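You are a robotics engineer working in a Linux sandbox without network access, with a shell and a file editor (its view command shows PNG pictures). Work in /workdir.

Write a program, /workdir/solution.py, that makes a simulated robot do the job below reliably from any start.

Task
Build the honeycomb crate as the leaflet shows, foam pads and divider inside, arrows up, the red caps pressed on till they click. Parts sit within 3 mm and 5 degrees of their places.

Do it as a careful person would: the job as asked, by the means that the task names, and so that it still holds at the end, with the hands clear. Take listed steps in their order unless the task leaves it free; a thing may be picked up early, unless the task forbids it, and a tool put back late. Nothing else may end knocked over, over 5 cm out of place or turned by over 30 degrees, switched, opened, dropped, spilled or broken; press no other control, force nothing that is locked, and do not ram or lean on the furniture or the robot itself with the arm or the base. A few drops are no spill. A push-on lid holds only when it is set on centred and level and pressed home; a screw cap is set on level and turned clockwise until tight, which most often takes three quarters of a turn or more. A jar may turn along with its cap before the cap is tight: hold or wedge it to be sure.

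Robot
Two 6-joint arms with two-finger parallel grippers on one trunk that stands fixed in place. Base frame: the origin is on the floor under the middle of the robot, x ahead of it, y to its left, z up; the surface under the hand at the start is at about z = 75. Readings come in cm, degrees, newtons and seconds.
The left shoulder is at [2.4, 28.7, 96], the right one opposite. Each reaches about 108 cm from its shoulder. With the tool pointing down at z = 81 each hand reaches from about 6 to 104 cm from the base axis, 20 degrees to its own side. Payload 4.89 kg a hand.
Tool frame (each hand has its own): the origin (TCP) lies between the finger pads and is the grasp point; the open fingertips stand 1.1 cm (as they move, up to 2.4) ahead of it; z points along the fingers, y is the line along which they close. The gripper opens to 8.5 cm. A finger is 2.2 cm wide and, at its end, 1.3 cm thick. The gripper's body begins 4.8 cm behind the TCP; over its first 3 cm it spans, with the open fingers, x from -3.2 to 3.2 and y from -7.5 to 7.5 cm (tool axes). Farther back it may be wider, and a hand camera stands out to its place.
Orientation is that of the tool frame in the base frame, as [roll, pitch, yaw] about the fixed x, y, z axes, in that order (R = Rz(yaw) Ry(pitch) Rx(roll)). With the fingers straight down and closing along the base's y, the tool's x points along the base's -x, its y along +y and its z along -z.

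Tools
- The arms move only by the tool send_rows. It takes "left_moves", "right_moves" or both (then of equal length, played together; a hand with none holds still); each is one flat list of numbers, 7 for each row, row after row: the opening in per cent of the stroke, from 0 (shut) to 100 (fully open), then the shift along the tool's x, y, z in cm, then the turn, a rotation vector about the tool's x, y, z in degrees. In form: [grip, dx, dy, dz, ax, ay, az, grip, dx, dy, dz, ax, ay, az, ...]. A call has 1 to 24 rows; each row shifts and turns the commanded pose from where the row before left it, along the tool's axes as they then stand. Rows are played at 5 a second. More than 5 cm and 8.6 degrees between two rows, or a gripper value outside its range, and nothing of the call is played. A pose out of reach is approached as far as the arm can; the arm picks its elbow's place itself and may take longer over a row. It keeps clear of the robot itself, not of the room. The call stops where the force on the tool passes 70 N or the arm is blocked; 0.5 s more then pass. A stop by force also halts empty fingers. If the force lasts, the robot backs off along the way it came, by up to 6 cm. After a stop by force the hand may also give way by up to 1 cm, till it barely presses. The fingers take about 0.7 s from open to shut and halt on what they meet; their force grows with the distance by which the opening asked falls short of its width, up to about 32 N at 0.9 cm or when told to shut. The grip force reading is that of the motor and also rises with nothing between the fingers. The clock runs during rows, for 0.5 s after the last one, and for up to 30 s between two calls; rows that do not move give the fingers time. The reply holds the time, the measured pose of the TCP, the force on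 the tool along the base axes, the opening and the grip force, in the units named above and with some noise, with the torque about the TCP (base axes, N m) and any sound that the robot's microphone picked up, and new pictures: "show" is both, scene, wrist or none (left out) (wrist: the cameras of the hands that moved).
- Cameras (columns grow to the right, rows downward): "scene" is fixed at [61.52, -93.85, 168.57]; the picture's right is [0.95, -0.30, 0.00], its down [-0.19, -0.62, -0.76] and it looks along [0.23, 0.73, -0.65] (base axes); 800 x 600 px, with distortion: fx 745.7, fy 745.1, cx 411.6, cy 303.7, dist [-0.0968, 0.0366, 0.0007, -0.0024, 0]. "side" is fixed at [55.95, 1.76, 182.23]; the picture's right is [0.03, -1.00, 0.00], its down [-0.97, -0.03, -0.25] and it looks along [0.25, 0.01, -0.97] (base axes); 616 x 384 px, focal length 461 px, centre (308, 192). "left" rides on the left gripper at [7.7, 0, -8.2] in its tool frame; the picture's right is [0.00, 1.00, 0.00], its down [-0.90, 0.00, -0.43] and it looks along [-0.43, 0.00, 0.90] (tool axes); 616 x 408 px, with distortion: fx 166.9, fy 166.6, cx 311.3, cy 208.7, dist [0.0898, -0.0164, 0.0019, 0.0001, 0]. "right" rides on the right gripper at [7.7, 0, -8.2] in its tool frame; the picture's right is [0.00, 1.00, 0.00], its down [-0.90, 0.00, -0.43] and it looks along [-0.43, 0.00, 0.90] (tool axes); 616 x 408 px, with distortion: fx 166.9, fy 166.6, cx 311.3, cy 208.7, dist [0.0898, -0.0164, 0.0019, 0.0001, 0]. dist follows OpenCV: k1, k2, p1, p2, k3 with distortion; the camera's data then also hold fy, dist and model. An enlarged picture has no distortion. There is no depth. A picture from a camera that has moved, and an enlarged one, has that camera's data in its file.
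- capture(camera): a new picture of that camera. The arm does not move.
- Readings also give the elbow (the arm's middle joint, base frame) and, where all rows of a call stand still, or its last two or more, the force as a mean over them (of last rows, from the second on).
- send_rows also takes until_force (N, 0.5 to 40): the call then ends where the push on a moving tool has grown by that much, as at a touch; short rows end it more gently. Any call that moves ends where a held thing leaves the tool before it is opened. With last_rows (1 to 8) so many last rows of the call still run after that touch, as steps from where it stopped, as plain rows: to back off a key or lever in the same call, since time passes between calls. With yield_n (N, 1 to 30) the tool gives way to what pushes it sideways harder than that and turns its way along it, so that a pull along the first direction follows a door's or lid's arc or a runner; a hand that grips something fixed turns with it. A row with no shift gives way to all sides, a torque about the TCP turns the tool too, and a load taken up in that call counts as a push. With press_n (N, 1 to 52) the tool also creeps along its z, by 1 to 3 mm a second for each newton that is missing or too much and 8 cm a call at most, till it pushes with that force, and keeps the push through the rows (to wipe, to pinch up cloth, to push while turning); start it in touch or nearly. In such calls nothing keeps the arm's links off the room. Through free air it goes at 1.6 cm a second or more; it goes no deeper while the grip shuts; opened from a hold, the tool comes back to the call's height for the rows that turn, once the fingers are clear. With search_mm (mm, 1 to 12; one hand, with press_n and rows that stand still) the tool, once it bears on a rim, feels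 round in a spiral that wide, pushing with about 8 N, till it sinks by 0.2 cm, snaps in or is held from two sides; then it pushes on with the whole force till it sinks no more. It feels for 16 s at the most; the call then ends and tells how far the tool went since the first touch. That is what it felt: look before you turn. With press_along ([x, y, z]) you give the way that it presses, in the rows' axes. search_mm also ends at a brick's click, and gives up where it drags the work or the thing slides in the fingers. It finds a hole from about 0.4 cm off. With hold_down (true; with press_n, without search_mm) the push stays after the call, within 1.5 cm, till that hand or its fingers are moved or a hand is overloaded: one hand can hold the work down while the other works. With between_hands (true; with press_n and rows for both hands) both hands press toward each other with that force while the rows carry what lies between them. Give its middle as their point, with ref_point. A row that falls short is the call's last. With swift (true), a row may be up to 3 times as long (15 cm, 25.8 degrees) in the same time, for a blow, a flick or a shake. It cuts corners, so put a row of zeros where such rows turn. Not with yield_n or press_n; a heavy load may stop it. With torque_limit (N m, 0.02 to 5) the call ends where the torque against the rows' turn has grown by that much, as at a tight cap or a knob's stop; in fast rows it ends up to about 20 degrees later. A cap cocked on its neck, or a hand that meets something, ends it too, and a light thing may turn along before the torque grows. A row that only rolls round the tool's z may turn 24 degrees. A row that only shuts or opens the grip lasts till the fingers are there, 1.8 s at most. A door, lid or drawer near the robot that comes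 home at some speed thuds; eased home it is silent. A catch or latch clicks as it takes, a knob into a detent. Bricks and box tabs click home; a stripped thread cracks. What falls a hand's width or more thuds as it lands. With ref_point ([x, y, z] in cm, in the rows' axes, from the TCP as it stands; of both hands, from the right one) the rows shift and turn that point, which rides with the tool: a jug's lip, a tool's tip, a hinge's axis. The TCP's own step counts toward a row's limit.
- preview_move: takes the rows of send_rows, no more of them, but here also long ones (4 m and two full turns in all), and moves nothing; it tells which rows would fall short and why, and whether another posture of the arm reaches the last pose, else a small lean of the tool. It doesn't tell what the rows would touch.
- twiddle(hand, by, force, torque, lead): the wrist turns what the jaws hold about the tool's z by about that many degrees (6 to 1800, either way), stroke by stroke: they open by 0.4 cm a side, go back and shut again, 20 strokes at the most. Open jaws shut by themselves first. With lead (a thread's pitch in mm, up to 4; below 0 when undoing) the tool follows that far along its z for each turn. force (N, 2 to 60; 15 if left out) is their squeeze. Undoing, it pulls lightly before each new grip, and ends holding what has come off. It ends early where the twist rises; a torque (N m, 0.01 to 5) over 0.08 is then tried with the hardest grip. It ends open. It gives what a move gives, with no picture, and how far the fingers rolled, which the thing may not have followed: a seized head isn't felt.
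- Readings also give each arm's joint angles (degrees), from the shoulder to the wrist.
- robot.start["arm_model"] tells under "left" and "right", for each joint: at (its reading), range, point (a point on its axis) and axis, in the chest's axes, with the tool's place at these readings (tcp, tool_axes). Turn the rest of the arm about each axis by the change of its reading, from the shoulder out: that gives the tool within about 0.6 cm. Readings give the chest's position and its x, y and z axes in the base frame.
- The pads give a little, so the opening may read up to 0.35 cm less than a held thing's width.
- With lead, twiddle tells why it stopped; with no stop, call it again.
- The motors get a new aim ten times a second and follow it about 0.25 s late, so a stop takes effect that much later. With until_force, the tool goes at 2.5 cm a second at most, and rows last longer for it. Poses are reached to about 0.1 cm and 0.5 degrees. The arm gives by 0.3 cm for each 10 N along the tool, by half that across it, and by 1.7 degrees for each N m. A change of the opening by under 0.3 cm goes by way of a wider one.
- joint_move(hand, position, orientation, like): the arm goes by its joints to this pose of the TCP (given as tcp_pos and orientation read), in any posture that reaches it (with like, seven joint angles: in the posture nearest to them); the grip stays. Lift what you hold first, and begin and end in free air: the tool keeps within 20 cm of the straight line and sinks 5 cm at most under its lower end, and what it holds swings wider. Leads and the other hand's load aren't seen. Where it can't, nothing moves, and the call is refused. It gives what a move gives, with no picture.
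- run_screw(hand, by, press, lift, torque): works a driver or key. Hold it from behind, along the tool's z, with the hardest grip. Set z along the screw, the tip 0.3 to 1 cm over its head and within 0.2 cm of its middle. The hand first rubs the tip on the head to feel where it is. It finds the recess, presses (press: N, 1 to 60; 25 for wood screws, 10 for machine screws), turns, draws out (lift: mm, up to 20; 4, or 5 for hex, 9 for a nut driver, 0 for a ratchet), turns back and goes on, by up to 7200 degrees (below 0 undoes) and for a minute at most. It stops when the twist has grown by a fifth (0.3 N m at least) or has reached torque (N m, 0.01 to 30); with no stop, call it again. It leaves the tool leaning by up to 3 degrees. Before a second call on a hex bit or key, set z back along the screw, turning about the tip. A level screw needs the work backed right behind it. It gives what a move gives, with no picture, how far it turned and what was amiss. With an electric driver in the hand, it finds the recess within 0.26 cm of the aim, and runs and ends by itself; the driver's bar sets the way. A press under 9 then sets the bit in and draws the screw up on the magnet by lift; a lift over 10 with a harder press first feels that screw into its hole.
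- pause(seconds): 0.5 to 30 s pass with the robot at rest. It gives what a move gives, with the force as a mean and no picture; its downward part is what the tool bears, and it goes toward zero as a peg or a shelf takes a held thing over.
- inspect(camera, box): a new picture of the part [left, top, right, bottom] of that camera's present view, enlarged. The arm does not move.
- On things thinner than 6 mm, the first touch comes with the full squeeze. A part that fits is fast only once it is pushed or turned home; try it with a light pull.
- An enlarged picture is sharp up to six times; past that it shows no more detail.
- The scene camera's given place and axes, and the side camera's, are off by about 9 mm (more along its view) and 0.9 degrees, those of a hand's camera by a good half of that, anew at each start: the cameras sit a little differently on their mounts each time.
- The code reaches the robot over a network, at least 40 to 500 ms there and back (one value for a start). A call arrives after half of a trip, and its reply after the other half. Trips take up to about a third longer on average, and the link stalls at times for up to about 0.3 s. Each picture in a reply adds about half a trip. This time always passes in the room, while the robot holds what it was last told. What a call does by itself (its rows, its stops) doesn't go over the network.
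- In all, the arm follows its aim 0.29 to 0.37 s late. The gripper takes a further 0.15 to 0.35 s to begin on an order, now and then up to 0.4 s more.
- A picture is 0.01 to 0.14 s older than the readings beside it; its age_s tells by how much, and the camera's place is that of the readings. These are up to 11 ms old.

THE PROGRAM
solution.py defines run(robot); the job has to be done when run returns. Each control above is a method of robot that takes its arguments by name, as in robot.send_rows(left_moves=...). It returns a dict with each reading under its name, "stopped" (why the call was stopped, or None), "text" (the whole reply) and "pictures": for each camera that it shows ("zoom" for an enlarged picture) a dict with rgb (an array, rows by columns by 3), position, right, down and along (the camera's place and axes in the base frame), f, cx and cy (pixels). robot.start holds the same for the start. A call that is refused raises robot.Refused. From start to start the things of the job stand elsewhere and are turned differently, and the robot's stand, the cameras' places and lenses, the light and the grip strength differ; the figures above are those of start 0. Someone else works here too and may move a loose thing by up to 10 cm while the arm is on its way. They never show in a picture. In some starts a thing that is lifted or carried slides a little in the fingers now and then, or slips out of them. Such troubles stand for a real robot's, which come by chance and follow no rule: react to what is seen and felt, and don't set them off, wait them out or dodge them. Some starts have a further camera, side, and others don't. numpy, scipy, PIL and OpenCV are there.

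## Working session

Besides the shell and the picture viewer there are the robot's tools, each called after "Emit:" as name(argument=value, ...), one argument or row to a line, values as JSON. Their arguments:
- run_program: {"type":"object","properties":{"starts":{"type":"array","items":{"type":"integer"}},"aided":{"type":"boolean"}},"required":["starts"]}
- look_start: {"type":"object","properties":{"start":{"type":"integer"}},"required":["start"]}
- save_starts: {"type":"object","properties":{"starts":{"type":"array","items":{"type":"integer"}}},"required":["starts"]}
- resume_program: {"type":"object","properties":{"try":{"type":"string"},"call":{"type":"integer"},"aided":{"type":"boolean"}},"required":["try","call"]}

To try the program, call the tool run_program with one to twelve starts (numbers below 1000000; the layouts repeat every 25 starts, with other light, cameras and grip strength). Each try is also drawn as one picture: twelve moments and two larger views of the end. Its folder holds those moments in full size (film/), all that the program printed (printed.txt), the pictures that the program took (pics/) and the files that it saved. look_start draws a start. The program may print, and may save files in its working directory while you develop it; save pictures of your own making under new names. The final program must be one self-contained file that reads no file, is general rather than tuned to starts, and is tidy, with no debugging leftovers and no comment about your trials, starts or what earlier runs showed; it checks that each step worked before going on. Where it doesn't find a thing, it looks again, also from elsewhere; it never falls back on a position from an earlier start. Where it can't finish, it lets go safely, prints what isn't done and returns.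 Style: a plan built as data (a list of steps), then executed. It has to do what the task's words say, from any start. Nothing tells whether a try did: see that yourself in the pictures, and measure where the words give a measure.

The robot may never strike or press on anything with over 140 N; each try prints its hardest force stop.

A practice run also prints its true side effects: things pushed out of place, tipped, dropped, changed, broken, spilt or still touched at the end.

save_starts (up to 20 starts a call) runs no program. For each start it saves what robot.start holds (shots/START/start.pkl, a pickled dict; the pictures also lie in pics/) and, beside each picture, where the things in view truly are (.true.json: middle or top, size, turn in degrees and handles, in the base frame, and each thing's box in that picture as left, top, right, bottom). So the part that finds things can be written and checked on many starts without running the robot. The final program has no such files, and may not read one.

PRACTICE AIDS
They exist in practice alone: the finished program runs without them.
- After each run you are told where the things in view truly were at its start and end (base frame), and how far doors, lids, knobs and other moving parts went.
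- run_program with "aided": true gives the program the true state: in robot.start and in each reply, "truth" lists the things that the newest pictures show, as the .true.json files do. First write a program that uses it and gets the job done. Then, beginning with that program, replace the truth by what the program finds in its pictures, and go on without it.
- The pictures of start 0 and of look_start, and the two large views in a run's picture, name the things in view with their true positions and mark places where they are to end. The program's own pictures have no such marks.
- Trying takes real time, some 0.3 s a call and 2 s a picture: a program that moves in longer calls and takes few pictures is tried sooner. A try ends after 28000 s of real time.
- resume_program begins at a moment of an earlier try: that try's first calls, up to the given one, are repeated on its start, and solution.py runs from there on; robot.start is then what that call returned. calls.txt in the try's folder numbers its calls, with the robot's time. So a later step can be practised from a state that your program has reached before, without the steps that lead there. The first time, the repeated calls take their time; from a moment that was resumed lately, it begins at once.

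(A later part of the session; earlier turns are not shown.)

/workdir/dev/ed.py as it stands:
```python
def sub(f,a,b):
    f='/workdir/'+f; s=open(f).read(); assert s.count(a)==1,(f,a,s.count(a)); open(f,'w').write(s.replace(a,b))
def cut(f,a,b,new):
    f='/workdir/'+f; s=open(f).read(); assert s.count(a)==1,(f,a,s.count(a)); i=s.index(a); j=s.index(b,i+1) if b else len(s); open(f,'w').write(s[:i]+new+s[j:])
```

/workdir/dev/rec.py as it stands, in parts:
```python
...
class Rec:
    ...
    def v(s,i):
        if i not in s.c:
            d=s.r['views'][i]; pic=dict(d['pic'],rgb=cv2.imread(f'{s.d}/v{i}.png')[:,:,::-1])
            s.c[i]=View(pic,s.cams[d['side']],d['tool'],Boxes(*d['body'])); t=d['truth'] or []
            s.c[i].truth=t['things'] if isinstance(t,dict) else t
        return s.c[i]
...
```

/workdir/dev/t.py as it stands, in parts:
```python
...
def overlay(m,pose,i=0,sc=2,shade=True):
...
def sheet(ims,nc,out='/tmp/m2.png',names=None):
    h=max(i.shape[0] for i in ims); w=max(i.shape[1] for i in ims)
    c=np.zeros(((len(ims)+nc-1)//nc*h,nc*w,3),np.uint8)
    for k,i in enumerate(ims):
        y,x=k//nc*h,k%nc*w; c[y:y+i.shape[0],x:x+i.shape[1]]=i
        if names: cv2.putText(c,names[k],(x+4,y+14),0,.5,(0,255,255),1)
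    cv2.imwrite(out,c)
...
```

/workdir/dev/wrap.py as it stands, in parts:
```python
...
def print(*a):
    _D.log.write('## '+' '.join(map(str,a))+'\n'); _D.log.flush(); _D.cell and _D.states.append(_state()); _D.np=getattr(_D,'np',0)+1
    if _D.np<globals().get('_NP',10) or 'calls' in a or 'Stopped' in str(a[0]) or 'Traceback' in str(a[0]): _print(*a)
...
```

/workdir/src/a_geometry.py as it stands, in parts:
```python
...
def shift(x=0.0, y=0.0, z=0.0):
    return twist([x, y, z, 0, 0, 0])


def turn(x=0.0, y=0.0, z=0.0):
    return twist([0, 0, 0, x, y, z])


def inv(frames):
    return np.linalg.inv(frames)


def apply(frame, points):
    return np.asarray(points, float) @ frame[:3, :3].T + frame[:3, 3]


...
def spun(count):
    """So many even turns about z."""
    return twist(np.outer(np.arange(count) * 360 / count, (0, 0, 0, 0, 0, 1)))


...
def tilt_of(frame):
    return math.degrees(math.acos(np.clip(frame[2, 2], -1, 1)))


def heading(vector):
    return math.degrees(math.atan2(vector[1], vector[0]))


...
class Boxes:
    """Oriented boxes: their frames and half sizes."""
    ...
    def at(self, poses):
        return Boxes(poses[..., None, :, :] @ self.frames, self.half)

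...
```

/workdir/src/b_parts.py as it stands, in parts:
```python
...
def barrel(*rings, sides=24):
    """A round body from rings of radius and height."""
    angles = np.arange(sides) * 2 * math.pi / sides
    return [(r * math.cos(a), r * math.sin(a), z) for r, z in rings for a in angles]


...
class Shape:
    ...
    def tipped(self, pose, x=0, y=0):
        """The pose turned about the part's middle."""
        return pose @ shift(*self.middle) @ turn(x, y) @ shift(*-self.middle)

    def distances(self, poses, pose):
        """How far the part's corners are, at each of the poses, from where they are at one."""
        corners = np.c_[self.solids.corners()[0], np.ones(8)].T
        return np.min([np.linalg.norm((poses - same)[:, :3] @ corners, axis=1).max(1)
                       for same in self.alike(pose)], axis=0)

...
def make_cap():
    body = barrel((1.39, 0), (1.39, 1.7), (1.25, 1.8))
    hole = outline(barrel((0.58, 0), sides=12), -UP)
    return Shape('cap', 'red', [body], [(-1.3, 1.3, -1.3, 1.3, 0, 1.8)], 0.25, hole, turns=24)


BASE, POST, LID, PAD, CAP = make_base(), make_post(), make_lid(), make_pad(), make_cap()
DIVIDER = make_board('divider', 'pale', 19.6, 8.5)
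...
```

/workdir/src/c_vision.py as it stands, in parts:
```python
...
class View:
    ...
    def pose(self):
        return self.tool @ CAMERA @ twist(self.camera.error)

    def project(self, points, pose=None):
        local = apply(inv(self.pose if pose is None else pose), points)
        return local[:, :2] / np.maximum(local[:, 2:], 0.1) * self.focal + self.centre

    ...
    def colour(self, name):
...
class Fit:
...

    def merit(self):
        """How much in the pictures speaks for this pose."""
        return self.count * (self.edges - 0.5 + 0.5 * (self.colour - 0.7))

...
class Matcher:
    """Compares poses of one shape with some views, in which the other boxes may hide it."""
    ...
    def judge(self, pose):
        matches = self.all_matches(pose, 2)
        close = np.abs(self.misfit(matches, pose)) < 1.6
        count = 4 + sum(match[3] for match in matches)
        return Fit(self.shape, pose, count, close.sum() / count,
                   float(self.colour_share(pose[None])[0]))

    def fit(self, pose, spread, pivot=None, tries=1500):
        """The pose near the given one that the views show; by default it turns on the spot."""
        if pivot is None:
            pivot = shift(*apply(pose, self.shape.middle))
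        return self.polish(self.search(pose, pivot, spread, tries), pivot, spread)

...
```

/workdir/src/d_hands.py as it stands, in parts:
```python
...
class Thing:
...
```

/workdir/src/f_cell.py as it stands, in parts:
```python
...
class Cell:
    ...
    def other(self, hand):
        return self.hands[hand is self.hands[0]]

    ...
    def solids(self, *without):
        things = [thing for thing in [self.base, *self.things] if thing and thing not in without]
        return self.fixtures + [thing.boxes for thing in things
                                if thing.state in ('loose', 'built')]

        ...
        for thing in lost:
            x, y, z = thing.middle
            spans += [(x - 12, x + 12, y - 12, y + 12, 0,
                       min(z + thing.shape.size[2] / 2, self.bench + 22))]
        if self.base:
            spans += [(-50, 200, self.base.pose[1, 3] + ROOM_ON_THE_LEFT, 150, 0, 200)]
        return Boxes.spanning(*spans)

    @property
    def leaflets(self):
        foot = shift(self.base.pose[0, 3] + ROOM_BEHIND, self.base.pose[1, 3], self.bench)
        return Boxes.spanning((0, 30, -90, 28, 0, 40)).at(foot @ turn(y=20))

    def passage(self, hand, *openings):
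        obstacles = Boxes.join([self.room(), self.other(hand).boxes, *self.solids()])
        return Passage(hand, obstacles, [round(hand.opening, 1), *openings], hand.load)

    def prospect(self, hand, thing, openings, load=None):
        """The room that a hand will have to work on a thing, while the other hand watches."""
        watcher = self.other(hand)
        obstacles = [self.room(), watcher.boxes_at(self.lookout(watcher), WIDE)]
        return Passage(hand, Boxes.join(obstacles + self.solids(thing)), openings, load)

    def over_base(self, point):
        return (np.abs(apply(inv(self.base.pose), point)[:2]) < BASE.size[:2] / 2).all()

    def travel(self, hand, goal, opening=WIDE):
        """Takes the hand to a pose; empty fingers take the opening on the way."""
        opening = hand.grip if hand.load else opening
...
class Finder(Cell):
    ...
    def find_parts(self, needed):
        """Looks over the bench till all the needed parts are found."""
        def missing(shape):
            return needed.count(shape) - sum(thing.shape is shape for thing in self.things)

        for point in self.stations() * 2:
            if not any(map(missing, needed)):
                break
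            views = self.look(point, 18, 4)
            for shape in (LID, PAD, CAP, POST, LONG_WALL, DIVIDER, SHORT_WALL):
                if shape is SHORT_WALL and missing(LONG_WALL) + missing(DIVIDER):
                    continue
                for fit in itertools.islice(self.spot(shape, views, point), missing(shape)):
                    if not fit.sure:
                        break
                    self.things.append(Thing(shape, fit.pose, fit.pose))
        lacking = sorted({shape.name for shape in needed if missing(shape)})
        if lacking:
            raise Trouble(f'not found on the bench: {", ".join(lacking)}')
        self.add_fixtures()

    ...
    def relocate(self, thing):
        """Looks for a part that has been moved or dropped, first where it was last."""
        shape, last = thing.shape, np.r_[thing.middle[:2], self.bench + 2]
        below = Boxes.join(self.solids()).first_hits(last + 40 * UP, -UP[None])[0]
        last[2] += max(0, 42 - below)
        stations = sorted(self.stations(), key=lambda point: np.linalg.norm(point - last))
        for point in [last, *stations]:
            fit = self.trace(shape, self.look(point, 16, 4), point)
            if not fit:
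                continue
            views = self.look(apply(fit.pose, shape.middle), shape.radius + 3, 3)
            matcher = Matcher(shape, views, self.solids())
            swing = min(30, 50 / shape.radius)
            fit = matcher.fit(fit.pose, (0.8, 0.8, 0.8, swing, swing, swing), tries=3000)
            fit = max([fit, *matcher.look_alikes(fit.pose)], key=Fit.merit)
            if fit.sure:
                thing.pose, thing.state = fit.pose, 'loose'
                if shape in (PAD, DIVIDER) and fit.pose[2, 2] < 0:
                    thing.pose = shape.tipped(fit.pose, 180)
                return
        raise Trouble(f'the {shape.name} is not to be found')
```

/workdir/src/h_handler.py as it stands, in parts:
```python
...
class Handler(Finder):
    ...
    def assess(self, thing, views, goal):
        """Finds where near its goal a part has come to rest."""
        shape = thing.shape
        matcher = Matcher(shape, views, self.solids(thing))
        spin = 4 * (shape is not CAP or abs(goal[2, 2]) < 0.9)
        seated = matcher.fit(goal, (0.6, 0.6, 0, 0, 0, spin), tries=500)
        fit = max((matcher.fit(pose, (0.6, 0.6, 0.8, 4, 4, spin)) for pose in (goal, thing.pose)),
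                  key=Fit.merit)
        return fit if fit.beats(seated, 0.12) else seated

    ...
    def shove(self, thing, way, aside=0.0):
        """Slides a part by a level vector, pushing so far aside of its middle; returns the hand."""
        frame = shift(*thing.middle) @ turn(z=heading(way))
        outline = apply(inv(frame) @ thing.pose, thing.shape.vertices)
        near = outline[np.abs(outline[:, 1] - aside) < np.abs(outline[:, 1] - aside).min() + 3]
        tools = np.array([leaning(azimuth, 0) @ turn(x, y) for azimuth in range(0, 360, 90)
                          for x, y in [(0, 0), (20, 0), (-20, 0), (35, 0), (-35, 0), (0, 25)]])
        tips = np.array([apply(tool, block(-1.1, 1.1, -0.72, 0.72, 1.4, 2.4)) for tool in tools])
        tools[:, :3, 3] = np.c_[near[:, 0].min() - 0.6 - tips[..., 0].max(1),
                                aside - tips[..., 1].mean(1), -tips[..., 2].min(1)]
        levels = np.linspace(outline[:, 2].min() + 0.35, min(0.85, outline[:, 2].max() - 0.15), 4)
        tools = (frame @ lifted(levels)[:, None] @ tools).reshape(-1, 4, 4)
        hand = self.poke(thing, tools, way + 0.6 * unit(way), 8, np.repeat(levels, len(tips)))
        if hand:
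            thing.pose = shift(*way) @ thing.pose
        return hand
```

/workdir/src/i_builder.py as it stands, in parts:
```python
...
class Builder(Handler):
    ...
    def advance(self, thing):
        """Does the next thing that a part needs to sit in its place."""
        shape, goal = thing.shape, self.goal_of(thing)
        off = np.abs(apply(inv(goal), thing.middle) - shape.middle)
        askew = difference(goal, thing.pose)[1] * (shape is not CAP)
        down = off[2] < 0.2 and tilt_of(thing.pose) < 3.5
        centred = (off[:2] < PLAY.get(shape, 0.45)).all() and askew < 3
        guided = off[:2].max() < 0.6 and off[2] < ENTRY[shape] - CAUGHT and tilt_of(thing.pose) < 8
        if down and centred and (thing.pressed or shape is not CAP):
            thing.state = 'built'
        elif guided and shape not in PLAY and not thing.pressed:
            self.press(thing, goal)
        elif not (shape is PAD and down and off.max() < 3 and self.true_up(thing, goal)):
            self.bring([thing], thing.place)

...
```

```bash
cd /workdir && python3 - <<'EOF'
exec(open('/workdir/dev/ed.py').read())
sub('src/b_parts.py',"barrel((1.39, 0), (1.39, 1.7), (1.25, 1.8))","barrel((1.39, 0), (1.39, 1.73), (1.2, 1.8))")
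cut('src/c_vision.py',"    def merit(self):","    @property\n    def good",'''    @property
    def weight(self):
        return self.count ** 0.3

    def merit(self):
        """How much speaks for this pose; in doubt, a part is taken to be the right way up."""
        upside_down = self.pose[2, 2] < -0.5
        return self.weight * (self.edges - 0.5 + 0.4 * (self.colour - 0.7) - 0.04 * upside_down)

    def beats(self, other, margin):
        return self.merit() - other.merit() > margin * (self.weight + other.weight) / 2

''')
sub('src/b_parts.py',"""    def distances(self, poses, pose):""",'''    def upright(self, pose):
        return self.tipped(pose, 180) if pose[2, 2] < 0 else pose

    def sits(self, pose, goal):
        """Whether the part is as low and as level at the pose as at the goal."""
        height = apply(pose, self.middle)[2] - apply(goal, self.middle)[2]
        return abs(height) < 0.2 and tilt_of(inv(goal) @ pose) < 3.5

    def distances(self, poses, pose):''')
sub('src/f_cell.py',"self.things.append(Thing(shape, fit.pose, fit.pose))","self.things.append(Thing(shape, fit.pose, shape.upright(fit.pose)))")
sub('src/f_cell.py',"""                thing.pose, thing.state = fit.pose, 'loose'
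                if shape in (PAD, DIVIDER) and fit.pose[2, 2] < 0:
                    thing.pose = shape.tipped(fit.pose, 180)
                return
""","""                thing.pose = shape.upright(fit.pose) if shape in (PAD, DIVIDER) else fit.pose
                thing.state = 'loose'
                return
""")
sub('src/h_handler.py',"return fit if fit.beats(seated, 0.12) else seated","return fit if fit.beats(seated, 0.1) and not shape.sits(fit.pose, goal) else seated")
sub('src/i_builder.py',"down = off[2] < 0.2 and tilt_of(thing.pose) < 3.5","down = shape.sits(thing.pose, goal)")
sub('src/h_handler.py',"for azimuth in range(0, 360, 90)\n","for azimuth in (0, 180)\n")
sub('src/h_handler.py',"[(0, 0), (20, 0), (-20, 0), (35, 0), (-35, 0), (0, 25)]])","[(0, 0), (20, 0), (-20, 0), (35, 0), (-35, 0), (0, 25),\n                                       (0, -25)]])")
EOF
dev/build.sh
```

```text
2106 solution.py
```

Emit:
run_program(
  starts=[3,1],
  aided=true,
)

```text
start 3: the program ran to its end; ended at 1592 s after 659 calls; force stops 0; side effects: none; picture: runs/022_start3/film.png
truly, at the start (base frame, cm): corner post middle [90.5, -16.0, 82.1], turned -90.0 degrees; corner post middle [90.5, -20.0, 82.1], turned 0.0 degrees; corner post middle [89.5, -25.0, 82.1], turned 90.0 degrees; corner post middle [89.5, -31.0, 82.1], turned 180.0 degrees; short wall middle [66.4, -24.5, 80.8], turned -90.0 degrees; short wall middle [69.7, -24.5, 80.8], turned -90.0 degrees; white divider middle [73.0, -24.5, 80.0], turned -90.0 degrees; long wall middle [76.3, -24.5, 80.8], turned -90.0 degrees; long wall middle [79.6, -24.5, 80.8], turned -90.0 degrees; foam pad middle [87.2, 35.3, 76.0], turned -78.0 degrees; foam pad middle [97.1, 36.6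, 76.0], turned -93.0 degrees; crate lid middle [72.3, 37.4, 77.2], turned -90.0 degrees; corner cap middle [90.4, 15.6, 75.9], turned -29.0 degrees; corner cap middle [95.2, 7.3, 75.9], turned 7.0 degrees; corner cap middle [90.1, 8.5, 75.9], turned -20.0 degrees; corner cap middle [92.3, -1.1, 75.9], turned 2.0 degrees
truly, at the end (base frame, cm): corner post middle [81.9, 14.1, 86.6], turned -179.0 degrees; corner post middle [68.6, -5.9, 86.6], turned 0.0 degrees; corner post middle [82.0, -5.8, 86.6], turned 89.0 degrees; corner post middle [68.5, 14.0, 86.6], turned -90.0 degrees; short wall middle [75.2, -6.4, 85.3], turned -180.0 degrees; short wall middle [75.2, 14.6, 85.3], turned -180.0 degrees; white divider middle [75.3, 4.1, 84.5], turned -90.0 degrees; long wall middle [68.0, 4.0, 85.3], turned -90.0 degrees; long wall middle [82.5, 4.1, 85.3], turned -90.0 degrees; foam pad middle [79.0, 4.0, 81.3], turned -90.0 degrees; foam pad middle [71.5, 4.1, 81.3], turned -89.0 degrees; crate lid middle [75.3, 4.0, 92.5], turned -90.0 degrees; corner cap middle [82.4, 14.6, 92.7], turned -26.0 degrees; corner cap middle [82.5, -6.4, 92.7], turned 34.0 degrees; corner cap middle [68.0, 14.5, 92.7], turned -18.0 degrees; corner cap middle [68.0, -6.5, 92.7], turned 1.0 degrees
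the long wall is not where it was; trying again
the short wall is not where it was; trying again
The crate is built.
calls 659 pictures 182 cpu 484 clock 1592.2

start 1: the program ran to its end; ended at 9057 s after 2645 calls; force stops 0; side effects: none; picture: runs/022_start1/film.png
truly, at the start (base frame, cm): corner post middle [90.5, -16.0, 82.1], turned -90.0 degrees; corner post middle [90.5, -20.0, 82.1], turned 0.0 degrees; corner post middle [89.5, -25.0, 82.1], turned 90.0 degrees; corner post middle [89.5, -31.0, 82.1], turned 180.0 degrees; short wall middle [66.4, -24.5, 80.8], turned -90.0 degrees; short wall middle [69.7, -24.5, 80.8], turned -90.0 degrees; white divider middle [73.0, -24.5, 80.0], turned -90.0 degrees; long wall middle [76.3, -24.5, 80.8], turned -90.0 degrees; long wall middle [79.6, -24.5, 80.8], turned -90.0 degrees; foam pad middle [86.3, 30.6, 76.0], turned -86.0 degrees; foam pad middle [95.5, 36.4, 76.0], turned -96.0 degrees; crate lid middle [71.5, 33.5, 77.2], turned -92.0 degrees; corner cap middle [89.2, 17.2, 75.9], turned 23.0 degrees; corner cap middle [92.6, 7.7, 75.9], turned -3.0 degrees; corner cap middle [95.2, 0.3, 75.9], turned 7.0 degrees; corner cap middle [91.9, -7.3, 75.9], turned -17.0 degrees
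truly, at the end (base frame, cm): corner post middle [81.7, 14.0, 86.6], turned -179.0 degrees; corner post middle [68.7, -5.9, 86.6], turned 1.0 degrees; corner post middle [81.9, -5.8, 86.6], turned 90.0 degrees; corner post middle [68.5, 13.9, 86.6], turned -90.0 degrees; short wall middle [75.3, -6.5, 85.3], turned -180.0 degrees; short wall middle [75.1, 14.5, 85.3], turned 1.0 degrees; white divider middle [75.2, 4.1, 84.5], turned -90.0 degrees; long wall middle [68.0, 4.0, 85.3], turned -90.0 degrees; long wall middle [82.4, 4.1, 85.3], turned -89.0 degrees; foam pad middle [78.9, 4.0, 81.3], turned -89.0 degrees; foam pad middle [71.5, 4.1, 81.3], turned -89.0 degrees; crate lid middle [71.5, 33.5, 77.2], turned -92.0 degrees; corner cap middle [85.1, 26.9, 75.9], turned 25.0 degrees; corner cap middle [86.1, 35.0, 75.9], turned -3.0 degrees; corner cap middle [92.2, 41.0, 75.9], turned 66.0 degrees; corner cap middle [92.1, 34.0, 75.9], turned 18.0 degrees
the cap is not where it was; trying again
the post is not where it was; trying again
the divider is not where it was; trying again
the divider is not where it was; trying again
the long wall is not where it was; trying again
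the post is not to be found; trying again
the post is not to be found; trying again
the post is not to be found; trying again
the post is not to be found; trying again
Stopped: too many attempts have failed. Not done: look over the crate; put on the lid; press on a cap; press on a cap; press on a cap; press on a cap; look over the crate
calls 2645 pictures 1020 cpu 3598 clock 9056.5
```

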